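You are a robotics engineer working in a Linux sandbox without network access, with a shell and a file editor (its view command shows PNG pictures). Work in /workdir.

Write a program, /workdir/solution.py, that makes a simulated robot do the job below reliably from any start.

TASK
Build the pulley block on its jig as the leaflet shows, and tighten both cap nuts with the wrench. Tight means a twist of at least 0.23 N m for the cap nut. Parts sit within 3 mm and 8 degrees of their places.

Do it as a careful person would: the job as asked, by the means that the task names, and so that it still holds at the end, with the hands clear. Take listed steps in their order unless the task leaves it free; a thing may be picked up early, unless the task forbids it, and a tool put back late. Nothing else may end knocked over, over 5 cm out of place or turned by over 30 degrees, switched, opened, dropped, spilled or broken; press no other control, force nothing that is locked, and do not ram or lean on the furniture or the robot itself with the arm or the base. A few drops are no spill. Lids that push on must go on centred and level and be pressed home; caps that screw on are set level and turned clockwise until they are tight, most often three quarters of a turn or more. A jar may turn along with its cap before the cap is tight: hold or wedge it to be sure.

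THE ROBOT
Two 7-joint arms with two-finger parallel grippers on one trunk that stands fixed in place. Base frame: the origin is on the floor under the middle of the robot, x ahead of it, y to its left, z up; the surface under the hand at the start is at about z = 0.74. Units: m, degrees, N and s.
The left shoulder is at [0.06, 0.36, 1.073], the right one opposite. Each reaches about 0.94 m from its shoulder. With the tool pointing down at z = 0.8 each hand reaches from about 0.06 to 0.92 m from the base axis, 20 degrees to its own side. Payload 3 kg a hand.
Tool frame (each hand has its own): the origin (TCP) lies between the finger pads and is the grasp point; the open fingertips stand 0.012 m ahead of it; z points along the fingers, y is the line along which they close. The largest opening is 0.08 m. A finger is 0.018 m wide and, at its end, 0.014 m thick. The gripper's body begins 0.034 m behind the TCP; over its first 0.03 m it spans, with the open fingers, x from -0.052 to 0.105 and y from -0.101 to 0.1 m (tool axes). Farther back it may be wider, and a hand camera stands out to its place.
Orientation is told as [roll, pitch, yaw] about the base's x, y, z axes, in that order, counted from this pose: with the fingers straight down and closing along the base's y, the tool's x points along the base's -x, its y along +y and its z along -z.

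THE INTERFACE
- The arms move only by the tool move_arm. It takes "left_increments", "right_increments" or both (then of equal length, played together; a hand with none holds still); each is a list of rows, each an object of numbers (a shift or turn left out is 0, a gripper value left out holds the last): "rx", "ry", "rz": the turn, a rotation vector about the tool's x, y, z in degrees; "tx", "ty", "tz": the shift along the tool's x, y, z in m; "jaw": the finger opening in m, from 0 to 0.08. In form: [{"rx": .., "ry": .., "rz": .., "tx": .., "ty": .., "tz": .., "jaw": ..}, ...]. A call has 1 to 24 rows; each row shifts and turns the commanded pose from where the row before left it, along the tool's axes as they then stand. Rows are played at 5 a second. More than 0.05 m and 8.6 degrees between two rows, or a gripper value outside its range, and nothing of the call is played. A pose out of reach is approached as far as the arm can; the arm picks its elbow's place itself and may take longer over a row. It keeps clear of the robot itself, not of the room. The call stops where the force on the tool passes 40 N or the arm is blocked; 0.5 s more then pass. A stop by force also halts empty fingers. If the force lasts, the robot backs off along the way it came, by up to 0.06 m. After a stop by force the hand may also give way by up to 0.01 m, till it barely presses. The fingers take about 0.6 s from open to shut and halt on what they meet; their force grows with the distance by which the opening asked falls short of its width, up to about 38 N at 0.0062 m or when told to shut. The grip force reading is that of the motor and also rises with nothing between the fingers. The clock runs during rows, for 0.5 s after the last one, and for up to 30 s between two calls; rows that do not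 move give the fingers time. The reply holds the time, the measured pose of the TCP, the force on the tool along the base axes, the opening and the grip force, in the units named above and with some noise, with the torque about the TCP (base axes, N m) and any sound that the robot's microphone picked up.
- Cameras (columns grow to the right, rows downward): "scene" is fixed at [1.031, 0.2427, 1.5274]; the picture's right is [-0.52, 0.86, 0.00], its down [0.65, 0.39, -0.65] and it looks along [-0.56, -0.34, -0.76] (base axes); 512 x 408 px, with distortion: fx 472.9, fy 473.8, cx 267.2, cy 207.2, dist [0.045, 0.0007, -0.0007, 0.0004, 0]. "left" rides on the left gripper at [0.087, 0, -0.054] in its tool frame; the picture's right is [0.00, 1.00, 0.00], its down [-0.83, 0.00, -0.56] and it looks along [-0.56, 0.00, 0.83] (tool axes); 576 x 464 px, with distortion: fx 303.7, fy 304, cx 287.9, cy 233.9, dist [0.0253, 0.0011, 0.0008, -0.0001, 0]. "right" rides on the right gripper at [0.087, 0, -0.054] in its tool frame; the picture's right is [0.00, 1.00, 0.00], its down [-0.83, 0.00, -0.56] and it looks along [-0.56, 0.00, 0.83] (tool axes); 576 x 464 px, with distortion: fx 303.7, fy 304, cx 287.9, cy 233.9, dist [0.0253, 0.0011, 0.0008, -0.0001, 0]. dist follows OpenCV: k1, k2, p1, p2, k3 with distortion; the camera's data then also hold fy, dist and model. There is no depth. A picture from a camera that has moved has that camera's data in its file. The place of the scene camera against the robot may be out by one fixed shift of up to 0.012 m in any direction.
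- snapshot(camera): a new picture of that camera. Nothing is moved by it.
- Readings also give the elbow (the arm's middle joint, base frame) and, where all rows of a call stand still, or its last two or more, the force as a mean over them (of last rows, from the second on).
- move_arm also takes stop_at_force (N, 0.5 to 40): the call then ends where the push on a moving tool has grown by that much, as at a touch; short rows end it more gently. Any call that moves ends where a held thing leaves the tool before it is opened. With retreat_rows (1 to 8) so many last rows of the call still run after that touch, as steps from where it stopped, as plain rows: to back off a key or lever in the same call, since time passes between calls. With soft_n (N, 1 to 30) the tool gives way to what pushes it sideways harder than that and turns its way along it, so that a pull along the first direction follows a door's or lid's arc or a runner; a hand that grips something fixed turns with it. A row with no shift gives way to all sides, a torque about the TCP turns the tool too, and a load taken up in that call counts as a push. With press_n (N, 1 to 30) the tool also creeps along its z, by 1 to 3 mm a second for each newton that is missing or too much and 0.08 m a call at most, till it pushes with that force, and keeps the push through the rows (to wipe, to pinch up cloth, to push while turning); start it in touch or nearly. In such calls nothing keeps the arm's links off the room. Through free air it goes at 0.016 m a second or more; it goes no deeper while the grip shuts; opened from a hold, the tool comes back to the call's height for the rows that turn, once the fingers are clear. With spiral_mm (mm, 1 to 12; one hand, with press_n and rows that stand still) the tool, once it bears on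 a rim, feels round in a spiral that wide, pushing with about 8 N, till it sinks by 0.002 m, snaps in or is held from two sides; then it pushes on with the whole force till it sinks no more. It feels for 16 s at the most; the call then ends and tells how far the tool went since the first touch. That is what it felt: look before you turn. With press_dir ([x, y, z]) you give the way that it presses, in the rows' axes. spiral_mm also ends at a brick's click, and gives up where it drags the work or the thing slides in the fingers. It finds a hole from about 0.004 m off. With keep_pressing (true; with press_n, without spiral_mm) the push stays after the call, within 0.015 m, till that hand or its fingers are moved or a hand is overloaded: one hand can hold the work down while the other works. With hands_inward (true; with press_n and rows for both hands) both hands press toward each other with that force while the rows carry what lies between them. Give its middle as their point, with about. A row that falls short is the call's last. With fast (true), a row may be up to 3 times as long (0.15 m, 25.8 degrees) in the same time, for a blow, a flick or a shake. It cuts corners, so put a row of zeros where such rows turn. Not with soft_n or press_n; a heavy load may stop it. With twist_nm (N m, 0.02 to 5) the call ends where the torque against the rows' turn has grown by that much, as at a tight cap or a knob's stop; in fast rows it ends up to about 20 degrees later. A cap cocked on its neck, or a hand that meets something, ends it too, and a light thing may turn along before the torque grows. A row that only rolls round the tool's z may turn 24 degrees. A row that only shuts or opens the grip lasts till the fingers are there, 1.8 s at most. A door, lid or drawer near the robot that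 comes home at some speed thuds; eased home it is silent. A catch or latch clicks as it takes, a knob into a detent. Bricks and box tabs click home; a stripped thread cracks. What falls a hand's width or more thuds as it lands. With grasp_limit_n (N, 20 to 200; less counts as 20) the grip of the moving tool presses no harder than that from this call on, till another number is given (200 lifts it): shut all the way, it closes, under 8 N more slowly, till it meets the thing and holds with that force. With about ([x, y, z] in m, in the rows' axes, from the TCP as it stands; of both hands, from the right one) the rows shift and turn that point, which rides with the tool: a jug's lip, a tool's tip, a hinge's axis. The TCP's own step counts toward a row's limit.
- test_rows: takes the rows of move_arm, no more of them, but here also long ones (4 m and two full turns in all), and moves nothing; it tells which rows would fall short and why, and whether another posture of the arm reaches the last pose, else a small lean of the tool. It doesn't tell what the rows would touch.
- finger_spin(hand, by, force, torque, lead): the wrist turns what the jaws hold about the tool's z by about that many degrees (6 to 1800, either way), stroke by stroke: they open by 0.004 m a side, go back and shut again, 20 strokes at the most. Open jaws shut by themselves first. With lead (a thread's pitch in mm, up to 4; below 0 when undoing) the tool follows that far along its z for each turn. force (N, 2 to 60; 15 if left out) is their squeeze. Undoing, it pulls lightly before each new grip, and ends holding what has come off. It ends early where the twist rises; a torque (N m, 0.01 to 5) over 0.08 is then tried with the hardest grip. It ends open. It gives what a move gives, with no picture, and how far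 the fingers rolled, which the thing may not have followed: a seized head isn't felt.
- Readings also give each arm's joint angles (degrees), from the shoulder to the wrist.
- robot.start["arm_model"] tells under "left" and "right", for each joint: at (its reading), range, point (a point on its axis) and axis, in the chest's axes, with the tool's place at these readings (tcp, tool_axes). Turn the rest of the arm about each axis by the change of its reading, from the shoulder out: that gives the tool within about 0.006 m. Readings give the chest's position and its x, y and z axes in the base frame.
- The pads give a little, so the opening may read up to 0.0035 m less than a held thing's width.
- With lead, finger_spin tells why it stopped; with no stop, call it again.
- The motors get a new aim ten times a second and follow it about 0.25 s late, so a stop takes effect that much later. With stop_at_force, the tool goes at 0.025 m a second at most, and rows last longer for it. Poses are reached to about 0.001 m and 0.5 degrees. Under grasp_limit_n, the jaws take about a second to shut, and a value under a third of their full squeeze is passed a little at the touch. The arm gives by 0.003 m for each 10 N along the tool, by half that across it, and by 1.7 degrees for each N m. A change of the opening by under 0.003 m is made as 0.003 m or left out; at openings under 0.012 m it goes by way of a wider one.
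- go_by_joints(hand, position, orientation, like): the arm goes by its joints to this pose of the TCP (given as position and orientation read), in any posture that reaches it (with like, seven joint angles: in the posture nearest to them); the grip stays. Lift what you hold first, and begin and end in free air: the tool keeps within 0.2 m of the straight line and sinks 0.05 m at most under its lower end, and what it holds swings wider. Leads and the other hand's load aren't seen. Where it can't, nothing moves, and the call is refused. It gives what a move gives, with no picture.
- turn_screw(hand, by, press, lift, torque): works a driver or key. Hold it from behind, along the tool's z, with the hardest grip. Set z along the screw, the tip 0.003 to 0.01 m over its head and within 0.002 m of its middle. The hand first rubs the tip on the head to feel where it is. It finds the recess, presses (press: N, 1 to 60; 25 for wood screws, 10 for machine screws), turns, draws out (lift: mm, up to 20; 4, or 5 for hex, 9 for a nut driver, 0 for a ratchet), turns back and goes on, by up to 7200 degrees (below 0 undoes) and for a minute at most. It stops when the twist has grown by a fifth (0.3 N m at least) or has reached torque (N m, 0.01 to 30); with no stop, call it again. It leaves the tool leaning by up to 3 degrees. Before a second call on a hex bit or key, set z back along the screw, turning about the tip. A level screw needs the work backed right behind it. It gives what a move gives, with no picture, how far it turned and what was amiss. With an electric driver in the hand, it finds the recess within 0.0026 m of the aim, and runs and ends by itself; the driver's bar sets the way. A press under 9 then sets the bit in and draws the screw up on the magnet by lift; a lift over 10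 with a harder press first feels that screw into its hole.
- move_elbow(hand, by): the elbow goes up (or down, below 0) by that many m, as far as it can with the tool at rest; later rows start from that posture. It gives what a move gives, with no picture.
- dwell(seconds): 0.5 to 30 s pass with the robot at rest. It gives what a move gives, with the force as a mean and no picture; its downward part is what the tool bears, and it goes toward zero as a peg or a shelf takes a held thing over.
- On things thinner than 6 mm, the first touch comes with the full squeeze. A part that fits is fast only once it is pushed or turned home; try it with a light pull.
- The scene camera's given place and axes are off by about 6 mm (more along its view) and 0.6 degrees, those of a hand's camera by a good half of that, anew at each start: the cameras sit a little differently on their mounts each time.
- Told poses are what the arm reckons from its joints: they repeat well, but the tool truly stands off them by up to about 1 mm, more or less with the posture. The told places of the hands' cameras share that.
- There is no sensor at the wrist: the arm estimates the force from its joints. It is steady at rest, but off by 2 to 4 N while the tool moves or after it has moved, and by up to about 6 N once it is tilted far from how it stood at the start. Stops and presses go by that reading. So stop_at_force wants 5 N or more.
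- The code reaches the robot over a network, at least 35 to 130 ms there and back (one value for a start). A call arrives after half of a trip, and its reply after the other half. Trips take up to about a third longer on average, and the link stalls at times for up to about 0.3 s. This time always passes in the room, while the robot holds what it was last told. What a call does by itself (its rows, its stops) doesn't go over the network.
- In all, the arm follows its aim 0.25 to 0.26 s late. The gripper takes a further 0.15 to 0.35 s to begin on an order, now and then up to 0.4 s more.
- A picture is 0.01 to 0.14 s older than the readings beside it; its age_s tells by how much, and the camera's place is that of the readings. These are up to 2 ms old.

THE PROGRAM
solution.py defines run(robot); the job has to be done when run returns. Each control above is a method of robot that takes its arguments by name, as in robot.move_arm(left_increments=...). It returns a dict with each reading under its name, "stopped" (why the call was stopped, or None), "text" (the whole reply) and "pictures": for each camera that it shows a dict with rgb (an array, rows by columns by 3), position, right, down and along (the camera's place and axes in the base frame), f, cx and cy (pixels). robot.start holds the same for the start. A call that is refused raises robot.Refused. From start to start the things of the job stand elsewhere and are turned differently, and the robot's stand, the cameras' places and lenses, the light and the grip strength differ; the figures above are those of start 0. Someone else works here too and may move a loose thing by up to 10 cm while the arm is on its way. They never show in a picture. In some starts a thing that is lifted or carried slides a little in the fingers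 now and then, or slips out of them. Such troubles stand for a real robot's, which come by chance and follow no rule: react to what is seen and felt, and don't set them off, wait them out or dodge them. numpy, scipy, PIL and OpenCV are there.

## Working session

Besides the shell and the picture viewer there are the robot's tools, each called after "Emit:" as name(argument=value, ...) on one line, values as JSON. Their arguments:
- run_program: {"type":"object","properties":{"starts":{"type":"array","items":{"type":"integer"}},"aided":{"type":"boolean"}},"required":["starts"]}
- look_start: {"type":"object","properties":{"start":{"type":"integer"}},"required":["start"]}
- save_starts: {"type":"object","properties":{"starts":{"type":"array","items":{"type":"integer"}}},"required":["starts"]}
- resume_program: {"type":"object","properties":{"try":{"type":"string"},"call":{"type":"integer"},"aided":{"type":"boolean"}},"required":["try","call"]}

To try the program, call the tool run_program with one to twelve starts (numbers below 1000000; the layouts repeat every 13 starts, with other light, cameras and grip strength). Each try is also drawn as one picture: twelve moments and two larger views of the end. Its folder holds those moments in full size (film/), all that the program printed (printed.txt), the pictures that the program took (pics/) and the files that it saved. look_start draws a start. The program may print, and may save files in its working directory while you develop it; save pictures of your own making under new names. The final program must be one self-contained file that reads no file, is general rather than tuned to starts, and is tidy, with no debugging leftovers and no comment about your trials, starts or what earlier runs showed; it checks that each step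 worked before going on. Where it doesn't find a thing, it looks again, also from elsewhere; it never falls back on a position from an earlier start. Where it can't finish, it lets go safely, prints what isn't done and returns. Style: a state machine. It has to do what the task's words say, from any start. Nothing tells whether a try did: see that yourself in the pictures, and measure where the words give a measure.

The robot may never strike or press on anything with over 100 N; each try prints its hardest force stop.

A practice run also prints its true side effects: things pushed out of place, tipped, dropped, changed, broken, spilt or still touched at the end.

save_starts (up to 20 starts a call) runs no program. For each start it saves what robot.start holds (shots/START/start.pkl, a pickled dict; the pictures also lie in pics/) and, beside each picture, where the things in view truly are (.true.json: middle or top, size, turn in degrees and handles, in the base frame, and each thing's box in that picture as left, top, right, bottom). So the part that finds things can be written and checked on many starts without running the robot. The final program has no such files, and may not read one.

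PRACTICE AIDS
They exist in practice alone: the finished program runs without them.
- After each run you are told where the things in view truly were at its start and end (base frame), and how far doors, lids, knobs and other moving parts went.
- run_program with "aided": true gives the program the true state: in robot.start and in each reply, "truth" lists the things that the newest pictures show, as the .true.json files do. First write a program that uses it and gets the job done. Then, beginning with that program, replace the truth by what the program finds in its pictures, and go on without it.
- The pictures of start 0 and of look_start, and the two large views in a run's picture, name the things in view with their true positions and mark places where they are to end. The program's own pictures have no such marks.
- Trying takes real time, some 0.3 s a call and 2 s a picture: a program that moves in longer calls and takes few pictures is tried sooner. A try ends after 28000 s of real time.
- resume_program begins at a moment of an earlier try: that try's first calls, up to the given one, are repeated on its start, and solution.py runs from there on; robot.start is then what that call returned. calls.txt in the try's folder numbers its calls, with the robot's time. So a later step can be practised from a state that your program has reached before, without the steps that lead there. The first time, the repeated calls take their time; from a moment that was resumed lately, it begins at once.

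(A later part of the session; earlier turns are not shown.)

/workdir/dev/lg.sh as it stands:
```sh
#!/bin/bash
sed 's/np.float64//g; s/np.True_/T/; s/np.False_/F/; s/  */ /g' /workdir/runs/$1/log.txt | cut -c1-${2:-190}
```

```bash
cd /workdir && ls runs | tail -12 && wc -l src/*.py && bash dev/lg.sh 034_start29 220 | head -120
```

```text
031_start31
031_start39
032_start28
033_start32
033_start33
033_start35
033_start37
034_start27
034_start29
034_start34
034_start36
034_start38
   290 src/a_geometry.py
   205 src/b_shapes.py
   235 src/c_vision.py
   430 src/d_finding.py
   268 src/e_arm.py
   126 src/f_bench.py
   201 src/g_plan.py
   585 src/h_job.py
  2340 total
PREPARE call 0 t0 v0
 cal [-0.76 1.93 3.53 -0.09 0.35 -0.17] (590.5 19.7 0.0 y180.0 t0.0) 0.79
 cal [-2.81 1.14 2.27 -0.33 0.25 0.07] (589.7 19.6 0.0 y179.9 t0.0) 0.76
SURVEY call 25 t61 v9
 loose [('late', 263, 148), ('ench', 334, -41), ('hook', 427, 53), ('eave', 831, 200), ('eave', 592, 150), ('disc', 416, 146), ('eeve', 721, 214), ('llar', 565, 223), ('llar', 585, -47), (' nut', 753, 27), (' nut', 848, 
 cpu 56.6 MB 492
INSPECT collar call 41 t92 v17
 seen v19 [('(585.9 -47.3 0.1 y0.0 t0.1)', 'true[0, 0, 0] y-149.0 t0')]
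 plan ('left', '(585.9 -47.3 13.5 y90.0 t180.0)', (0.8), T) clearing
PICK collar call 52 t147 v20
 refine v20 [-0.06 -0.44 -0.32] [-0.02 0.06 0. ] sh 0.62 true[0, 1, 0] y-149.0 t0
 feel short -0.4 (585.3 -47.1 12.6 y89.9 t179.9) [-0.3 -1. 0.4]
 hand v21 [-0.06 -0.03 0.03] mid [-0.01 0.21 -0.11] sh 0.47 w 21.1 true[0, 0, 0] y-149.0 t0
STAGE collar call 59 t158 v22
 ! 60 move_arm [] stopped in row 5 (left hand): the held thing left the tool
 EXC Hindered('stopped in row 5 (left hand): the held thing left the tool; the commanded pose is now the measured one') 
RECOVER collar call 60 t160 v22
SEARCH call 62 t164 v22
 fallen v25 ('(586.5 -47.1 0.5 y-160.5 t2.7)', 'true[-1, 0, 0] y-154.0 t0')
INSPECT cap nut call 70 t181 v26
 seen v28 [('(848.6 -13.8 8.6 y179.8 t90.0)', 'true[-1, 0, -1] y90.0 t90')]
 cpu 28.38 MB 492
 plan ('left', '(840.1 -3.1 16.4 y-0.2 t150.0)', (7.3), False) clearing
PICK cap nut call 77 t215 v29
 refine v29 [-0.02 -0.23 -0.04] [-0.01 -0.55 -0. ] sh 0.54 true[-1, 0, -1] y90.0 t90
 feel short -0.29 (839.6 -2.8 15.6 y-0.4 t150.3) [-0.6 0.2 0.9]
 hand v30 [-0.13 -0.24 0.5 ] mid [-0.01 -0.2 0.04] sh 0.61 w 20.3 true[0, 0, -1] y95.0 t90
STAGE cap nut call 87 t258 v31
 hand v31 [0.11 0.24 0.72] mid [ 0. -0.1 0.06] sh 0.43 w 20.3 true[-1, 0, 0] y139.0 t90
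 ! 92 move_arm ['stop_at_force'] stopped in row 9 (left hand): touch
 feel short 1.2 (491.5 136.8 15.3 y16.3 t150.6) [ 0.2 -0.2 1. ]
INSPECT sleeve call 94 t278 v32
 seen v34 [('(722.1 214.0 0.1 y0.0 t0.4)', 'true[0, 0, 0] y71.0 t0')]
 plan ('left', '(722.2 213.9 30.1 y150.0 t180.0)', (0.0), T) 
PICK sleeve call 101 t305 v35
 refine v35 [-0.02 -0.07 -0.01] [-0.04 -0.06 0. ] sh 0.72 true[0, 0, 0] y71.0 t0
 feel short 0.34 (722.5 213.8 29.9 y150.3 t179.9) [ 1.2 -0.5 0.5]
 hand v36 [-0.22 -0.28 -0. ] mid [-0.05 0.11 -0.21] sh 0.58 w 17.7 true[0, 0, 0] y71.0 t0
MOUNT sleeve call 110 t322 v37
 hand v37 [-0.12 0.17 -0.04] mid [0.01 0.1 0.12] sh 0.39 w 17.7 true[0, 0, 0] y-94.0 t0
 feel short -0.76 (626.2 19.9 54.1 y-14.8 t179.9) [-3.5 -0.5 1. ]
 hand v38 [ 0.04 -0.96 -0.05] mid [ 0.04 -0.04 0.34] sh 0.54 w 17.7 true[-1, 0, 1] y-94.0 t0
CHECK sleeve call 123 t347 v39
 stud v40 [-0.28 -0.11 0.59 0.04 -0.25 0. ] sh 0.66 true[-1, 0, 0] y-94.0 t0
INSPECT sheave call 128 t359 v41
 seen v43 [('(592.2 149.5 0.0 y0.0 t0.1)', 'true[0, 0, 0] y-110.0 t0')]
 plan ('left', '(592.2 149.5 16.0 y180.0 t180.0)', (1.4), T) 
PICK sheave call 135 t378 v44
 refine v44 [ 0.28 -0.16 0.03] [-0.03 -0.05 -0. ] sh 0.76 true[0, 0, 0] y-110.0 t0
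 feel short 0.77 (593.3 149.1 16.3 y179.9 t179.9) [0.4 0.5 1.3]
 hand v45 [-0.08 -0.07 1.76] mid [-0.74 0.1 0.22] sh 0.62 w 54.0 true[-1, 0, 0] y-110.0 t0
MOUNT sheave call 144 t398 v46
 hand v46 [-0.06 0.01 0.16] mid [ 0.14 0.01 -0.07] sh 0.68 w 54.0 true[0, 1, 0] y72.0 t0
 feel short 0.96 (626.2 19.9 48.5 y1.8 t180.0) [ 0.1 -0.1 0.9]
 hand v47 [-0. -0.06 0.05] mid [-0.05 -0.01 0.07] sh 0.73 w 54.0 true[0, 0, 0] y72.0 t0
CHECK sheave call 154 t420 v48
 stud v49 [-0.3 0.51 0.65 0.04 0.43 0. ] sh 0.73 true[-1, 0, 0] y72.0 t0
INSPECT disc call 159 t432 v50
 seen v52 [('(416.6 145.8 6.0 y-0.1 t12.5)', 'true[0, 0, 1] y180.0 t13')]
 plan ('left', '(416.6 144.2 15.4 y89.9 t165.0)', (2.3), T) 
PICK disc call 166 t448 v53
 refine v53 [ 0.24 -0.39 0.18] [ 0.38 0.49 -0.11] sh 0.89 true[-1, 1, 0] y180.0 t13
 feel short 1.08 (416.4 144.6 16.0 y89.9 t165.4) [-0.5 -0.5 0.7]
 hand v54 [0.53 0.48 0.03] mid [-0.49 0.09 0.15] sh 0.87 w 55.9 true[0, 0, 1] y180.0 t13
MOUNT disc call 175 t463 v55
 hand v55 [0.08 0.08 0.02] mid [0. 0.03 0.01] sh 0.72 w 55.9 true[-1, 0, 0] y-46.0 t0
 feel short 0.28 (626.4 18.8 55.8 y-135.0 t178.5) [-1.4 0.2 0.8]
 hand v56 [ 0.14 0.05 -0. ] mid [0. 0. 0.68] sh 0.71 w 55.9 true[0, 0, 1] y-48.0 t0
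CHECK disc call 184 t481 v57
 stud v58 [-0.47 -0.74 0.27 0.06 -0.6 0. ] sh 0.69 true[0, 0, 0] y-49.0 t0
INSPECT sheave call 188 t490 v59
 seen v61 [('(831.6 200.0 0.2 y0.0 t0.1)', 'true[-1, 0, 0] y38.0 t0')]
 plan ('left', '(831.6 200.1 16.2 y-120.0 t180.0)', (0.4), T) 
PICK sheave call 195 t508 v62
 refine v62 [-0.12 0.25 -0.11] [ 0.01 -0.07 -0. ] sh 0.83 true[0, 0, 0] y38.0 t0
 feel short -0.49 (831.9 200.1 15.2 y-119.8 t179.9) [-0.2 -0.9 1.7]
 hand v63 [ 0.05 -0.33 0.05] mid [-0.45 0.1 0.27] sh 0.76 w 54.3 true[0, 0, 0] y39.0 t0
MOUNT sheave call 204 t525 v64
 hand v64 [-0.03 0.07 -0. ] mid [ 0.05 -0. -0.01] sh 0.67 w 54.3 true[-1, 0, 0] y-141.0 t0
 feel short -0.67 (626.4 20.0 59.6 y60.2 t179.7) [-0.2 0.1 1.5]
 hand v65 [-0.02 -0.11 0.04] mid [ 0.02 -0.03 -0. ] sh 0.64 w 54.3 true[0, 0, 0] y-141.0 t1
CHECK sheave call 213 t545 v66
 stud v67 [-0.2 -0.57 0.62 -0.06 0.31 -0. ] sh 0.76 true[-1, 0, 0] y-141.0 t0
INSPECT collar call 217 t555 v68
 seen v70 [('(586.7 -46.9 -0.1 y0.0 t0.0)', 'true[-1, 0, 0] y-154.0 t0')]
 fallen v70 ('(586.6 -46.7 0.1 y-126.7 t1.8)', 'true[-1, 0, 0] y-154.0 t0')
 plan ('left', '(586.7 -47.6 14.6 y90.0 t172.5)', (4.0), T) 
PICK collar call 224 t570 v71
 refine v71 [ 0.01 -0.16 -0.23] [ 0.02 0.02 -0. ] sh 0.62 true[-1, 0, 0] y-154.0 t0
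 feel short 0.43 (586.8 -47.8 14.5 y90.2 t172.3) [-0.8 -1. 1.4]
 hand v72 [-0.07 -0.21 -0.05] mid [-0.02 0.16 0.03] sh 0.48 w 20.7 true[0, 0, 0] y-154.0 t0
MOUNT collar call 235 t596 v73
 hand v73 [ 0.06 -0.24 -0. ] mid [-0. -0.06 0. ] sh 0.39 w 20.7 true[-1, 0, 0] y116.0 t0
 feel short -0.75 (552.8 19.8 46.0 y0.2 t171.8) [ 0.3 -0.3 1. ]
 hand v74 [ 0.01 -0.18 0.01] mid [-0.01 -0.03 -0.03] sh 0.47 w 20.5 true[0, 0, 0] y116.0 t0
CHECK collar call 242 t612 v75
 stud v76 [ 0.34 -0.17 0.56 -0.27 -0.23 -0. ] sh 0.7 true[0, 0, 0] y116.0 t0
INSPECT hook call 247 t624 v77
 seen v79 [('(391.2 55.4 0.0 y-0.4 t0.2)', 'true[1, 0, 1] y0.0 t0'), ('(391.2 55.4 13.0 y-4.4 t179.8)', 'true[1, -2, 1] y0.0 t0')]
 plan ('left', '(391.2 55.4 13.5 y-0.4 t180.0)', (1.7), T) 
PICK hook call 254 t641 v80
 refine v80 [-0.56 0.01 -0.02] [-0.03 -0.09 -0.17] sh 0.53 true[2, 0, 1] y0.0 t0
 feel short 0.5 (391.4 55.8 13.5 y-0.8 t179.8) [-0.2 -0.9 0.7]
 hand v81 [-0.43 -0.13 0.83] mid [-0.78 0.2 0.24] sh 0.45 w 26.4 true[2, 0, 1] y0.0 t1
MOUNT hook call 262 t657 v82
 hand v82 [-0.91 -0. -0.41] mid [ 0.02 -0.06 0.1 ] sh 0.51 w 26.4 true[-3, 1, 0] y-179.0 t0
 feel short 0.54 (553.7 20.0 51.3 y179.8 t178.2) [ 1.2 -3.8 -0.8]
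 hand v83 [-0.35 0.01 0.04] mid [ 0.06 0.07 -0.17] sh 0.43 w 26.4 true[-2, 1, 0] y-179.0 t2
CHECK hook call 273 t684 v84
 stud v85 [-0.51 0.15 0.66 -0.56 3.66 -2.2 ] sh 0.64 true[-2, 1, 1] y179.0 t4
INSPECT collar call 277 t692 v86
 seen v88 [('(566.0 223.5 -0.4 y0.0 t0.1)', 'true[0, 0, 1] y-124.0 t0')]
 plan ('left', '(566.0 223.5 13.5 y75.0 t180.0)', (0.7), T) 
PICK collar call 284 t710 v89
 refine v89 [-0.37 -0.7 -0.07] [ 0.06 -0.01 -0. ] sh 0.68 true[0, 0, 1] y-124.0 t0
 ! 290 move_arm ['stop_at_force'] stopped in row 8 (left hand): touch
 feel short -0.1 (566.0 223.0 12.9 y75.0 t179.7) [-0.5 0.6 0.6]
 hand v90 [-0.06 0.44 -0.04] mid [-0.09 0.2 -0.87] sh 0.57 w 21.1 true[0, -1, 0] y-124.0 t0
MOUNT collar call 293 t725 v91
 hand v91 [-0.01 0.4 -0.01] mid [-0.03 -0.02 -0.01] sh 0.47 w 21.1 true[-1, 0, -1] y-79.0 t0
```

```bash
cd /workdir && grep "leant\|blocked" runs/034*/log.txt | cut -c1-400; ls runs/034_start29 | head -80
```

```text
runs/034_start27/log.txt:      ! 310 move_arm [] the right forearm leant on something, up to 49 N | stopped in row 22 (right hand): the arm was blocked (forearm on something outside)
runs/034_start27/log.txt:   EXC Hindered('stopped in row 22 (right hand): the arm was blocked (forearm on something outside); the commanded pose is now the measured one') 
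runs/034_start27/log.txt:      ! 311 move_arm [] the right forearm leant on something, up to 5 N
runs/034_start27/log.txt:      ! 315 move_arm [] the right forearm leant on something, up to 16 N
runs/034_start27/log.txt:      ! 317 move_arm [] the right forearm leant on something, up to 15 N
runs/034_start27/log.txt:      ! 318 move_arm [] the right forearm leant on something, up to 12 N
runs/034_start27/log.txt:      ! 319 move_arm [] the right forearm leant on something, up to 8 N
runs/034_start27/log.txt:      ! 320 move_arm ['stop_at_force'] the right forearm leant on something, up to 32 N
runs/034_start27/log.txt:      ! 321 move_arm ['press_n'] the right tool went since the first touch: [0.0001, -0.0001, 0.0003] | the right forearm leant on something, up to 43 N | stopped in row 3 (right hand): it sank and bears again, or is held from two sides
runs/034_start27/log.txt:      ! 322 move_arm ['stop_at_force'] the right forearm leant on something, up to 21 N
runs/034_start27/log.txt:      ! 324 move_arm [] the right forearm leant on something, up to 20 N
runs/034_start27/log.txt:      ! 325 move_arm [] the right forearm leant on something, up to 16 N
c0041.pkl
c0070.pkl
c0094.pkl
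c0128.pkl
c0159.pkl
c0188.pkl
c0217.pkl
c0247.pkl
c0277.pkl
c0344.pkl
c0388.pkl
c0426.pkl
c0463.pkl
c0498.pkl
c0529.pkl
c0563.pkl
c0598.pkl
c0630.pkl
c0661.pkl
c0700.pkl
c0742.pkl
c0773.pkl
c0803.pkl
c0840.pkl
calls.txt
film
film.png
joints.txt
log.txt
pics
printed.txt
solution.py
v000.pkl
v001.pkl
v002.pkl
v003.pkl
v004.pkl
v005.pkl
v006.pkl
v007.pkl
v008.pkl
v009.pkl
v010.pkl
v011.pkl
v012.pkl
v013.pkl
v014.pkl
v015.pkl
v016.pkl
v017.pkl
v018.pkl
v019.pkl
v020.pkl
v021.pkl
v022.pkl
v023.pkl
v024.pkl
v025.pkl
v026.pkl
v027.pkl
v028.pkl
v029.pkl
v030.pkl
v031.pkl
v032.pkl
v033.pkl
v034.pkl
v035.pkl
v036.pkl
v037.pkl
v038.pkl
v039.pkl
v040.pkl
v041.pkl
v042.pkl
v043.pkl
v044.pkl
v045.pkl
v046.pkl
v047.pkl
```

```bash
cd /workdir && bash dev/lg.sh 034_start29 260 | sed -n 120,260p
```

```text
 hand v91 [-0.01 0.4 -0.01] mid [-0.03 -0.02 -0.01] sh 0.47 w 21.1 true[-1, 0, -1] y-79.0 t0
 ! 300 move_arm ['stop_at_force'] stopped in row 10 (left hand): touch
 feel short 11.52 (554.5 19.4 76.1 y120.1 t179.0) [ 0. -0.2 -0.2]
 ! 301 move_arm ['press_n'] the left tool went since the first touch: [-0.0005, 0.0001, 0.0005] | stopped in row 3 (left hand): it sank and bears again, or is held from two sides
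 feel short -0.78 (554.3 19.6 63.8 y119.7 t178.7) [-0.4 -0.3 -0.9]
 hand v92 [ 0.03 0.02 -0.03] mid [ 0.01 -0.02 0.17] sh 0.25 w 21.1 true[0, 0, 0] y-79.0 t0
STAGE collar call 304 t747 v93
 hand v93 [ 0.06 0.49 -0.02] mid [-0.03 0.13 0.05] sh 0.51 w 21.1 true[0, 0, 0] y-79.0 t1
 feel short 1.96 (600.6 139.7 12.9 y119.8 t179.1) [-1. -0.6 3.6]
INSPECT collar call 312 t761 v94
 seen v96 [('(600.4 139.7 0.0 y0.0 t0.1)', 'true[0, 0, 0] y-79.0 t0')]
 plan ('left', '(600.4 139.7 13.5 y150.0 t180.0)', (0.1), T) 
PICK collar call 318 t775 v97
 refine v97 [ 0.56 0.07 -0.25] [0.01 0.04 0. ] sh 0.66 true[-1, 0, 0] y-79.0 t0
 feel short 0.5 (600.2 139.7 13.5 y149.9 t179.7) [-1.1 -0.4 1.5]
 hand v98 [0.05 0.51 0.01] mid [-0.06 0.09 -0.33] sh 0.5 w 21.1 true[0, 0, 0] y-79.0 t0
MOUNT collar call 328 t793 v99
 hand v99 [-0.05 0.17 0.01] mid [-0.01 0.04 -0.07] sh 0.51 w 21.1 true[0, 0, 0] y-139.0 t1
 ! 335 move_arm ['stop_at_force'] stopped in row 10 (left hand): touch
 feel short 12.12 (554.8 19.8 76.7 y89.7 t179.2) [-0.8 -1. 0.9]
 ! 336 move_arm ['press_n'] the left tool went since the first touch: [-0.0001, 0.0, -0.0132] | stopped in row 3 (left hand): it sank and bears again, or is held from two sides
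 feel short -0.68 (554.6 19.8 63.9 y89.8 t178.9) [-0.6 0. 2.4]
 hand v100 [-0.06 -0.04 -0.01] mid [0. 0.08 0.09] sh 0.36 w 21.1 true[-1, 1, -1] y-139.0 t0
CHECK collar call 340 t812 v101
 stud v102 [ 0.01 -0.2 1.48 0.83 -1.45 0. ] sh 0.56 true[0, 0, 0] y-139.0 t4
INSPECT cheek plate call 344 t821 v103
 seen v105 [('(263.3 147.8 6.7 y1.4 t12.6)', 'true[0, 1, 0] y-179.0 t13')]
 plan ('right', '(263.3 147.3 13.6 y-178.5 t180.0)', (3.8), T) 
PICK cheek plate call 354 t845 v106
 refine v106 [0.14 0.17 0.05] [0.16 0.06 0.01] sh 0.87 true[0, 1, 0] y-179.0 t13
 feel short 0.85 (262.9 147.3 14.0 y-178.8 t179.8) [-3.2 -1.2 2.4]
 hand v107 [-0.26 0.11 -0.16] mid [-0.17 -0.07 0.32] sh 0.83 w 56.6 true[-1, 0, 0] y-179.0 t13
MOUNT cheek plate call 363 t863 v108
 ! 364 move_arm [] stopped in row 4 (right hand): the held thing left the tool
 EXC Hindered('stopped in row 4 (right hand): the held thing left the tool; the commanded pose is now the measured one') 
RECOVER cheek plate call 364 t865 v108
SURVEY call 366 t869 v108
 loose [('late', 269, 135), (' nut', 500, 139), (' nut', 751, 26)]
 cpu 26.12 MB 506
INSPECT cheek plate call 388 t912 v116
 seen v118 [('(269.0 134.9 5.1 y176.3 t9.0)', 'true[0, 0, 0] y176.0 t9')]
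 plan ('right', '(269.0 134.6 13.5 y-3.8 t180.0)', (4.1), T) 
PICK cheek plate call 398 t960 v119
 refine v119 [-0.21 0.2 0.21] [-0.1 -0.31 0.04] sh 0.87 true[0, 0, 0] y176.0 t9
 ! 401 move_arm ['stop_at_force'] stopped in row 6 (right hand): touch
 feel short 9.2 (268.4 134.5 22.2 y-3.9 t179.9) [-1.2 -0.4 2. ]
 EXC Hindered('the hand met something on its way down to the cheek plate') 
RECOVER cheek plate call 401 t967 v120
SURVEY call 403 t971 v120
 loose [('late', 269, 135), ('ench', 334, -40), (' nut', 753, 27), (' nut', 500, 139)]
 cpu 32.18 MB 509
INSPECT cheek plate call 426 t1015 v128
 seen v130 [('(268.9 134.8 5.2 y176.4 t9.1)', 'true[0, 0, 0] y176.0 t9')]
 plan ('right', '(268.9 134.5 13.5 y176.3 t180.0)', (3.9), T) 
PICK cheek plate call 436 t1068 v131
 refine v131 [ 0.42 -0.01 0.12] [-0.23 -0. -0. ] sh 0.85 true[0, 0, 0] y176.0 t9
 ! 445 move_arm ['stop_at_force'] stopped in row 6 (right hand): touch
 feel short 9.0 (269.1 134.3 22.0 y176.0 t179.9) [-0.8 -0.7 1.8]
 EXC Hindered('the hand met something on its way down to the cheek plate') 
RECOVER cheek plate call 445 t1086 v132
SURVEY call 447 t1090 v132
 loose [('late', 269, 135), ('ench', 334, -41), (' nut', 753, 27), (' nut', 499, 139)]
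 cpu 27.72 MB 509
INSPECT cheek plate call 463 t1118 v140
 seen v142 [('(268.9 134.8 5.1 y176.4 t9.0)', 'true[0, 1, 0] y176.0 t9')]
 plan ('right', '(271.4 134.3 16.4 y-3.8 t150.0)', (6.5), T) 
PICK cheek plate call 469 t1157 v143
 refine v143 [-0.1 0.24 0.3 ] [-0.11 -0.35 -0.01] sh 0.82 true[0, 0, 0] y176.0 t9
 ! 477 move_arm ['stop_at_force'] stopped in row 7 (right hand): touch
 feel short 9.01 (271.8 134.7 24.9 y-3.5 t149.9) [-4.3 -1.5 2.1]
 EXC Hindered('the hand met something on its way down to the cheek plate') 
RECOVER cheek plate call 477 t1171 v144
SURVEY call 479 t1175 v144
 loose [('late', 269, 134), (' nut', 753, 27), (' nut', 500, 139)]
 cpu 27.54 MB 514
INSPECT cheek plate call 498 t1213 v152
 seen v154 [('(269.6 135.0 5.4 y176.4 t9.7)', 'true[-1, 0, 0] y176.0 t9')]
 plan ('left', '(271.5 134.5 16.0 y176.3 t157.5)', (7.0), T) 
PICK cheek plate call 504 t1253 v155
 refine v155 [ 0.09 -0.14 -0.08] [ 0.34 -0.19 -0. ] sh 0.89 true[-1, 0, 0] y176.0 t9
 ! 511 move_arm ['stop_at_force'] stopped in row 6 (left hand): the force on the tool passed its limit at 40 N (the readings are from after the stop)
 feel short 9.57 (272.6 133.7 25.1 y176.1 t157.6) [-1. 1.1 2.8]
 EXC Hindered('the hand met something on its way down to the cheek plate') 
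RECOVER cheek plate call 511 t1268 v156
SURVEY call 513 t1272 v156
 loose [('late', 270, 135), ('ench', 335, -40), (' nut', 754, 27), (' nut', 500, 139)]
 cpu 28.15 MB 514
INSPECT cheek plate call 529 t1297 v164
 seen v166 [('(268.9 134.9 5.1 y176.4 t8.9)', 'true[0, 0, 0] y176.0 t9')]
 plan ('right', '(268.9 134.6 13.5 y-3.8 t180.0)', (6.9), T) 
PICK cheek plate call 538 t1345 v167
 refine v167 [-0.38 0.19 0.23] [-0.08 -0.28 -0.03] sh 0.87 true[0, 0, 0] y176.0 t9
 ! 545 move_arm ['stop_at_force'] stopped in row 6 (right hand): touch
 feel short 9.3 (269.1 135.0 22.3 y-4.0 t179.9) [-1.3 -0.9 2.7]
 EXC Hindered('the hand met something on its way down to the cheek plate') 
RECOVER cheek plate call 545 t1358 v168
SURVEY call 547 t1361 v168
 loose [('late', 269, 135), ('ench', 338, -40), (' nut', 753, 27), (' nut', 499, 140)]
 cpu 27.76 MB 514
INSPECT cheek plate call 563 t1390 v176
 seen v178 [('(268.8 134.7 5.1 y176.4 t9.1)', 'true[0, 1, 0] y176.0 t9')]
 plan ('right', '(268.8 134.4 13.5 y176.3 t180.0)', (6.6), T) 
PICK cheek plate call 569 t1429 v179
 refine v179 [0.71 0.04 0.24] [-0.29 -0.13 -0.05] sh 0.84 true[0, 1, 0] y176.0 t9
 ! 575 move_arm ['stop_at_force'] stopped in row 7 (right hand): touch
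 feel short 8.8 (269.2 133.9 21.8 y176.2 t179.9) [-1.3 -2. 2.5]
 EXC Hindered('the hand met something on its way down to the cheek plate') 
RECOVER cheek plate call 575 t1443 v180
SURVEY call 577 t1447 v180
 loose [('late', 269, 134), (' nut', 753, 27), (' nut', 500, 139)]
 cpu 30.35 MB 514
INSPECT cheek plate call 598 t1490 v188
 seen v190 [('(269.6 135.0 5.3 y176.4 t9.3)', 'true[-1, 0, 0] y176.0 t9')]
 plan ('left', '(271.5 134.6 16.0 y-3.7 t157.5)', (10.0), T) 
PICK cheek plate call 604 t1533 v191
 refine v191 [-0.48 -0.18 0.04] [ 0.15 -0.16 -0.04] sh 0.84 true[0, 0, 0] y176.0 t9
 ! 611 move_arm ['stop_at_force'] stopped in row 7 (left hand): touch
 feel short 9.17 (271.2 135.2 24.7 y-3.5 t157.5) [-2. 1. 2.6]
 EXC Hindered('the hand met something on its way down to the cheek plate') 
RECOVER cheek plate call 611 t1546 v192
SURVEY call 613 t1549 v192
 loose [('late', 270, 135), ('ench', 335, -40), (' nut', 754, 27), (' nut', 500, 140)]
 cpu 33.73 MB 514
INSPECT cheek plate call 630 t1580 v200
 seen v202 [('(269.6 135.0 5.2 y176.5 t9.4)', 'true[-1, 0, 0] y176.0 t9')]
 plan ('left', '(271.5 134.5 16.0 y176.3 t157.5)', (9.7), T) 
PICK cheek plate call 636 t1622 v203
 refine v203 [ 0.26 -0.15 0.16] [ 0.04 -0.25 -0.06] sh 0.89 true[-1, 1, 0] y176.0 t9
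 ! 643 move_arm ['stop_at_force'] stopped in row 6 (left hand): touch
 feel short 9.07 (271.8 135.1 24.6 y176.4 t157.5) [-1.3 -0.4 0.1]
 EXC Hindered('the hand met something on its way down to the cheek plate') 
RECOVER cheek plate call 643 t1638 v204
SURVEY call 645 t1642 v204
 loose [('late', 270, 134), ('ench', 334, -40), (' nut', 754, 27), (' nut', 500, 139)]
 cpu 33.74 MB 514
INSPECT cheek plate call 661 t1669 v212
 seen v214 [('(268.9 134.9 5.2 y176.4 t9.1)', 'true[0, 0, 0] y176.0 t9')]
 plan ('right', '(268.9 134.6 13.5 y-3.7 t180.0)', (9.9), T) 
PICK cheek plate call 671 t1722 v215
 refine v215 [-0.1 0.28 0.17] [ 0.03 -0.26 -0.05] sh 0.86 true[0, 0, 0] y176.0 t9
 ! 679 move_arm ['stop_at_force'] stopped in row 6 (right hand): touch
```

```bash
cd /workdir && cat src/g_plan.py src/f_bench.py
```

```text
# ---------------------------------------------------------------------------
# Planning: where to look from, how to take a part, and how to set it down
# ---------------------------------------------------------------------------

PITCHES = np.arange(-45, 46, 7.5)
ROLLS = 0, -6, 6, -11, 11, -15, 15, -18, 18, -22, 22
NEW_GRIP = 6            # the cost of laying a part down to take it anew


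@dataclass(eq=False)
class Target:
    """Where a part is to go."""
    poses: np.ndarray           # any of these will do
    leeway: float               # how far above its pose the part may be let go
    firm: bool = False          # whether it takes a firm grip
    swing: float = 0            # how far the part is to be swung there, clockwise, if there is room
    load: np.ndarray = None     # the points of the part that have to stay clear of things


@dataclass(eq=False)
class Pick:
    arm: Arm
    tool: np.ndarray
    grip: Grip
    firm: bool
    cost: float


@dataclass(eq=False)
class Placing:
    pose: np.ndarray
    lift: float     # how far above that pose the part has to be let go
    swing: float    # how far it can be swung there
    cost: float


def awkwardness(arm, tools, relief, headroom=0.0):
    """How hard the arm finds each pose: inf if it is out of reach or a link would hit something."""
    cost, angles = arm.chain.solve(tools)
    if headroom:
        cost = np.maximum(cost, arm.chain.solve(shift(z=headroom) @ tools)[0])
    hand = apply(tools, np.array([[0, 0, 0], [0, 0, -0.2]]))[..., None, :2]
    other_arm = np.array([arm.home[:2, 3], arm.chain.points[0, :2]]) * [1, -1]
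    crowded = np.linalg.norm(hand - other_arm, axis=-1).min((1, 2)) < 0.29
    overlaps = arm.chain.overlaps(angles, relief)
    cost[crowded | (overlaps[:2].min(0) > 0)] = np.inf
    return cost + np.clip(overlaps.max(0) / 0.02, 0, 3)


def viewpoint(arm, target, distance, relief, yaw, pitch):
    """The pose from which an arm best sees a point, and its cost.

    The wishes are a distance, a yaw from the arm's bearing, and a pitch that steepens the view.
    """
    options = np.array(list(itertools.product(range(-75, 181, 15), range(-30, 31, 15), (1, 1.3, 1.7))))
    bearing = arm.chain.bearing(shift(*target)[None])[0]
    tools = np.array([turn(z=bearing + arm.chain.mirror * a) @ DOWN @ turn(y=b) for a, b, _ in options])
    aims = apply(CAMERA_MOUNT, np.outer(options[:, 2] * distance, turn(x=5)[:3, 2]))
    tools[:, :3, 3] = target - np.einsum("nij,nj->ni", tools[:, :3, :3], aims)
    cost = awkwardness(arm, tools, relief) + abs(options - [yaw, pitch, 1]) @ [1 / 40, 1 / 20, 4]
    cost[relief.lift(tools, hand_points(WIDE_OPEN), roomy=True) > -12 * MM] = np.inf
    return tools[np.argmin(cost)], cost.min()


def camera_gap(arm, kind, hold):
    """How near a held part comes to the hand's camera, which shows nothing that is too near."""
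    return np.linalg.norm(kind.shape.hull - (hold @ arm.mount)[:3, 3], axis=1).min()


def loose_grips(part):
    """Grips from all sides for a small part, which then turns as the fingers shut on it."""
    for yaw in ALL_ROUND if part.kind.reach < SMALL else ():
        frame = inverse(part.pose) @ shift(*part.middle) @ turn(z=yaw)
        width = np.ptp(apply(inverse(frame), part.kind.shape.hull)[:, 1])
        yield Grip(frame, width, 3.5, False, give=width - 8 * MM)


def picks(arms, part, bench, firm):
    """The ways in which the arms can take a part, the best first."""
    relief, others = bench.relief(), bench.relief(without=part)
    found = []
    for grip in (*part.kind.grips, *loose_grips(part)):
        frame = part.pose @ grip.frame
        slant = abs(90 - tilt_of(frame @ turn(x=90)))
        if slant > 20 or (firm and not grip.firm):
            continue
        leans = np.array(list(itertools.product(ROLLS[:1] if firm or part.kind.period == 0 else ROLLS,
                                                PITCHES)))
        upright = shift(*frame[:3, 3]) @ turn(z=heading(frame[:, 1]) - 90) @ DOWN
        tools = np.array([upright @ turn(x=roll) @ turn(y=pitch) @ shift(z=-BITE)
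                          for roll, pitch in leans])
        points = hand_points(grip.opening)
        lifts = relief.lift(tools, points)
        tools[:, 2, 3] += np.clip(lifts + 1.5 * MM, 0, np.maximum(lifts, grip.slack))
        tips = apply(tools, hand_points(grip.opening, grip.width)[len(HAND_BULK):])
        on_rails = value_at(bench.rails, tips) * (tips[..., 2] < TABLE + RAIL_HEIGHT + MM)
        costs = (grip.cost + slant / 5 + abs(leans) @ [1 / 7, 1 / 20] + 0.05 * on_rails.sum(1)
                 + (others.lift(tools, points, roomy=True) > 2 * MM) + 2 * np.maximum(lifts - grip.slack, 0) / MM)
        found += [(tool, grip, grip.firm and roll == 0, cost) for tool, (roll, _), cost, lift
                  in zip(tools, leans, costs, lifts) if lift < 6 * MM]
    if not found:
        return []
    tools = np.array([entry[0] for entry in found])
    ways = [Pick(arm, tool, grip, is_firm, cost + extra) for arm in arms
            for (tool, grip, is_firm, cost), extra in zip(found, awkwardness(arm, tools, relief, 0.08))
            if np.isfinite(extra) and camera_gap(arm, part.kind, inverse(part.pose) @ tool) > 0.032]
    return sorted(ways, key=lambda way: way.cost)


def placings(arm, hold, grip, target, relief):
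    """The ways to set a held part down, the best first. `hold` is the tool's pose in its frame."""
    leans = 180 - tilt_of(target.poses @ hold)
    poses, leans = target.poses[leans < 62], leans[leans < 62]
    if not len(poses):
        return []
    points = hand_points(grip.width, grip.opening)
    if target.load is not None:
        points = np.vstack([points, apply(inverse(hold), target.load)])
    swings = np.arange(0, target.swing + 1, 6)
    tools = np.concatenate([poses @ turn(z=-swing) @ hold for swing in swings])
    lifts = np.maximum(relief.lift(tools, points), 0)
    tools[:, 2, 3] += lifts
    costs = (awkwardness(arm, tools, relief, 0.07) + (relief.lift(tools, HAND_BULK, roomy=True) > 0)
             + np.where(lifts <= target.leeway, lifts / 0.02, np.inf)).reshape(len(swings), -1)
    free = np.isfinite(costs).cumprod(0)
    costs = leans / 20 + np.where(free, costs, 8).mean(0)
    return [Placing(poses[k], lifts[k], swings[free[:, k].sum() - 1], costs[k])
            for k in np.argsort(costs) if free[:3, k].all()]


def direct_pick(ways, part, targets, relief):
    """Of these ways to take a part, the best after which it can go straight to its first target.

    Its cost then includes setting the part down, there and at its later targets. Or None.
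    """
    best = None
    for way in ways:
        if best and way.cost >= best.cost:
            break
        hold, cost = inverse(part.pose) @ way.tool, way.cost
        for target, at_most in zip(targets, (np.inf, NEW_GRIP, NEW_GRIP)):
            if np.isfinite(cost):
                ends = (way.firm or not target.firm) and placings(way.arm, hold, way.grip, target, relief)
                cost += min(ends[0].cost, at_most) if ends else at_most
        if cost < (best.cost if best else np.inf):
            best = replace(way, cost=cost)
    return best


def stopover(ends, arms, part, targets, bench):
    """Of these ways to lay a part down, the pose from which a new grip best takes it on."""
    relief = bench.relief(without=part)
    best, least = ends[0].pose, np.inf
    for count, end in enumerate(sorted(ends, key=lambda end: end.cost + CHANCE.uniform(0, 4))):
        moved = Part(part.kind, end.pose)
        way = direct_pick(picks(arms, moved, bench, targets[0].firm), moved, targets, relief)
        if way and end.cost + way.cost < least:
            best, least = end.pose, end.cost + way.cost
        if least < 1.5 * len(targets) + count / 6 or count > 60:
            break
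    return best


def ways_out(part, bench):
    """Level shifts that lead a part out into the open, each with its cost, the best first."""
    others, room = bench.relief(without=part), bench.room(without=part)
    hull = apply(part.pose, part.kind.shape.hull)
    ways = []
    for yaw, far in itertools.product(ALL_ROUND, (0.04, 0.07, 0.1)):
        way = far * turn(z=yaw)[:3, 0]
        caught = np.mean(others.under(hull + np.linspace(0, way, 20)[:, None]) > 2 * MM, axis=1)
        if value_at(bench.top, part.middle + way + 0.04 * unit(way)):
            cramped = np.mean(ramp(value_at(room, hull + way), 0.035, 0))
            ways.append((way, 60 * np.maximum(np.diff(caught), 0).sum() + 6 * cramped + 10 * far))
    return sorted(ways, key=lambda entry: entry[1] + CHANCE.uniform(0, 1))


def best_drag(arms, part, bench):
    """How to draw a part along under the shut fingers: the arm, its tool's pose and the shift."""
    others, points = bench.relief(without=part), hand_points(0.0)
    spots = apply(part.pose, part.kind.shape.filling(16))
    stances = np.array([turn(z=yaw) @ DOWN @ turn(y=pitch) @ shift(9 * MM * np.sign(pitch), 0, -12 * MM)
                        for yaw in ALL_ROUND for pitch in PITCHES[::2]])
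    tools = np.concatenate([shift(*spot) @ stances for spot in spots])
    levers = (spots - part.middle).repeat(len(stances), 0)
    best, least = None, np.inf
    for way, cost in ways_out(part, bench)[:6]:
        end = way - (part.middle[2] - TABLE - 5 * MM) * UP
        lifts = np.max([others.lift(shift(*end * share) @ tools, HAND_BULK, roomy=True)
                        for share in np.linspace(0, 1, 6)] + [others.lift(tools, points)], axis=0)
        costs = (cost + (np.linalg.norm(levers, axis=1) - levers @ unit(way) / 2) / 0.015
                 + (180 - tilt_of(tools)) / 20 + np.maximum(lifts, 0) / MM)
        some = np.argsort(costs)[:min(np.sum(lifts < 4 * MM), 150)]
        for arm in arms if len(some) else ():
            total = costs[some] + sum(awkwardness(arm, shift(*by) @ tools[some], others, 0.05)
                                      for by in (0 * way, way)) / 2
            if total.min() < least:
                best, least = (arm, tools[some[total.argmin()]], way), total.min()
    return best


# ---------------------------------------------------------------------------
# What stands where
# ---------------------------------------------------------------------------

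class Relief:
    """The heights of everything on the table, for keeping the hands clear of it."""

    def __init__(self, ground, bodies):
        ground = ground.repeat(round(MOSAIC_CELL / MM), 0).repeat(round(MOSAIC_CELL / MM), 1)
        heights = np.zeros_like(ground)
        solids = [apply(pose, corners) for shape, pose in bodies for corners in shape.corners]
        for points in sorted(solids, key=lambda points: points[:, 2].max()):
            outline = cv2.convexHull(np.rint((points[:, :2] - AREA[0]) / MM).astype(np.int32))
            cv2.fillConvexPoly(heights, outline, float(points[:, 2].max() - TABLE))
        heights = np.maximum(heights, ground)
        self.tight, self.roomy = (
            TABLE + cv2.dilate(heights + (heights > 0) * np.float32(over), round_kernel(across))
            for over, across in ((1 * MM, 3), (6 * MM, 15)))

    def under(self, points, roomy=False):
        """How far each point lies under the top of what stands there."""
        return value_at(self.roomy if roomy else self.tight, points, MM) - points[..., 2]

    def lift(self, tools, points, roomy=False):
        """How far each pose has to be raised so that all these points of the hand are clear."""
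        return np.concatenate([
            self.under(apply(some, np.float32(points)), roomy).max(1)
            for some in np.array_split(np.float32(tools), len(tools) // 200 + 1)]).astype(float)


class Bench:
    """What is known of the table: the jig, the parts, and the heights of all else."""

    def __init__(self, jig, leaflet):
        self.jig, self.leaflet = jig, leaflet
        self.ground = np.maximum(leaflet_heights(leaflet, 50 * MM), board_heights(jig))
        self.fixed = np.full_like(self.ground, np.inf)      # the heights that every survey showed
        self.top = self.rails = np.zeros_like(self.ground)
        self.loose, self.mounted = [], []

    def move_jig(self, jig):
        for part in self.mounted:
            part.pose = jig @ inverse(self.jig) @ part.pose
        self.jig = jig

    def remove(self, part):
        self.loose = [other for other in self.loose if other is not part]
        self.mounted = [other for other in self.mounted if other is not part]

    def with_mounted(self, parts):
        """The bench as it will be once these parts are on the jig."""
        later = copy.copy(self)
        later.mounted = self.mounted + parts
        return later

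    def assembly(self, without=None):
        return [(JIG, self.jig), (BOLTS, self.jig)] + [part.body for part in self.mounted if part is not without]

    def bodies(self, without=None):
        return self.assembly(without) + [part.body for part in self.loose if part is not without]

    def relief(self, without=None):
        return Relief(self.ground, self.bodies(without))

    def update(self, views, kinds, allowed):
        """Maps the table anew from these views, looking for one more part of each kind listed."""
        mosaic = Mosaic(views, self.bodies())
        leaflet = find_leaflet(mosaic, self.jig)
        self.leaflet = self.leaflet if leaflet is None else leaflet
        self.top = find_table(mosaic, self.jig)
        in_front = in_frame(self.leaflet, mosaic.GRID)[1] < 0
        self.loose += find_parts(mosaic, kinds, self.top & in_front & allowed)
        slope = leaflet_heights(self.leaflet, 2 * MM, mosaic)
        unseen = sum(weight for _, weight in mosaic.layout(0.0)) == 0
        strange = strange_heights(
            mosaic, self.top & (leaflet_heights(self.leaflet, 6 * MM, mosaic) == 0),
            unseen & (in_frame(self.jig, mosaic.GRID)[1] > 0.1) & (slope == 0))
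        self.ground = np.max([slope, strange, board_heights(self.jig)], axis=0)
        self.fixed = np.minimum(self.fixed, self.ground)
        self.rails = mosaic.map("light wood", RAIL_HEIGHT)
        self.top &= ~unseen

    def update_around(self, part, views):
        """Corrects the heights around a part from views of it."""
        distance = np.linalg.norm(Mosaic.GRID - part.middle[:2], axis=-1)
        allowed = self.top & (in_frame(self.leaflet, Mosaic.GRID)[1] < -6 * MM)
        heights = strange_heights(Mosaic(views, self.bodies()), allowed & (distance < 0.1))
        heights = np.where(self.ground > 0, np.minimum(self.ground, heights), heights)
        self.ground = np.where(allowed & (distance < 0.06), heights, self.ground)

    def find_fallen(self, views, part, scatter):
        """A part that lies anyhow, about so far from where it was known to be. Or None."""
        known = self.bodies(without=part)
        return find_fallen(views, part.kind, part.middle, scatter, known, Relief(self.fixed, known))

    def find_again(self, views, part):
        """A part as close views show it, near where it was known to be. Or None."""
        near = np.linalg.norm(Mosaic.GRID - part.middle[:2], axis=-1) < 0.045
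        mosaic = Mosaic(views, self.bodies(without=part))
        resting = next(iter(sightings(mosaic, part.kind, near, 1, part.kind.share)), None)
        askew = self.find_fallen(views, part, 5 * MM) if part.fallen else None
        if resting and askew and np.linalg.norm(resting.middle - askew.middle) < 3 * MM:
            return resting
        return askew or resting

    def room(self, without=None):
        """A map of how far the bare wood extends around each spot."""
        bare = (self.top & (cv2.blur(self.rails, (3, 3)) < 0.3)
                & (self.relief(without).tight[::2, ::2] < TABLE + MM))
        return cv2.distanceTransform(np.uint8(bare), cv2.DIST_L2, 5) * MOSAIC_CELL

    def free_poses(self, kind, arms):
        """Some of the poses in which a part can lie on bare wood, mostly on handy spots."""
        room = self.room()
        spots = Mosaic.GRID[::10, ::10][room[::10, ::10] > 0.025]
        stretch = np.max([arm.chain.stretch(spots) for arm in arms], axis=0)
        costs = (np.linalg.norm(spots - self.jig[:2, 3], axis=1) + 2 * np.maximum(stretch - 0.72, 0)
                 - 5 * np.minimum(value_at(room, spots), 0.06))
        lying = np.concatenate([turn(z=yaw) @ kind.centred_rests for yaw in ALL_ROUND])
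        outlines = apply(lying, kind.shape.hull[::5])[..., :2]
        fits = np.ravel([value_at(room, outlines + spot).min(1) > 0.016 for spot in spots])
        poses = np.array([shift(*spot, TABLE) @ lying for spot in spots]).reshape(-1, 4, 4)
        order = np.argsort(costs.repeat(len(lying)) + CHANCE.uniform(0, 0.3, len(poses)))
        return poses[order[fits[order] > 0][:500]]
```

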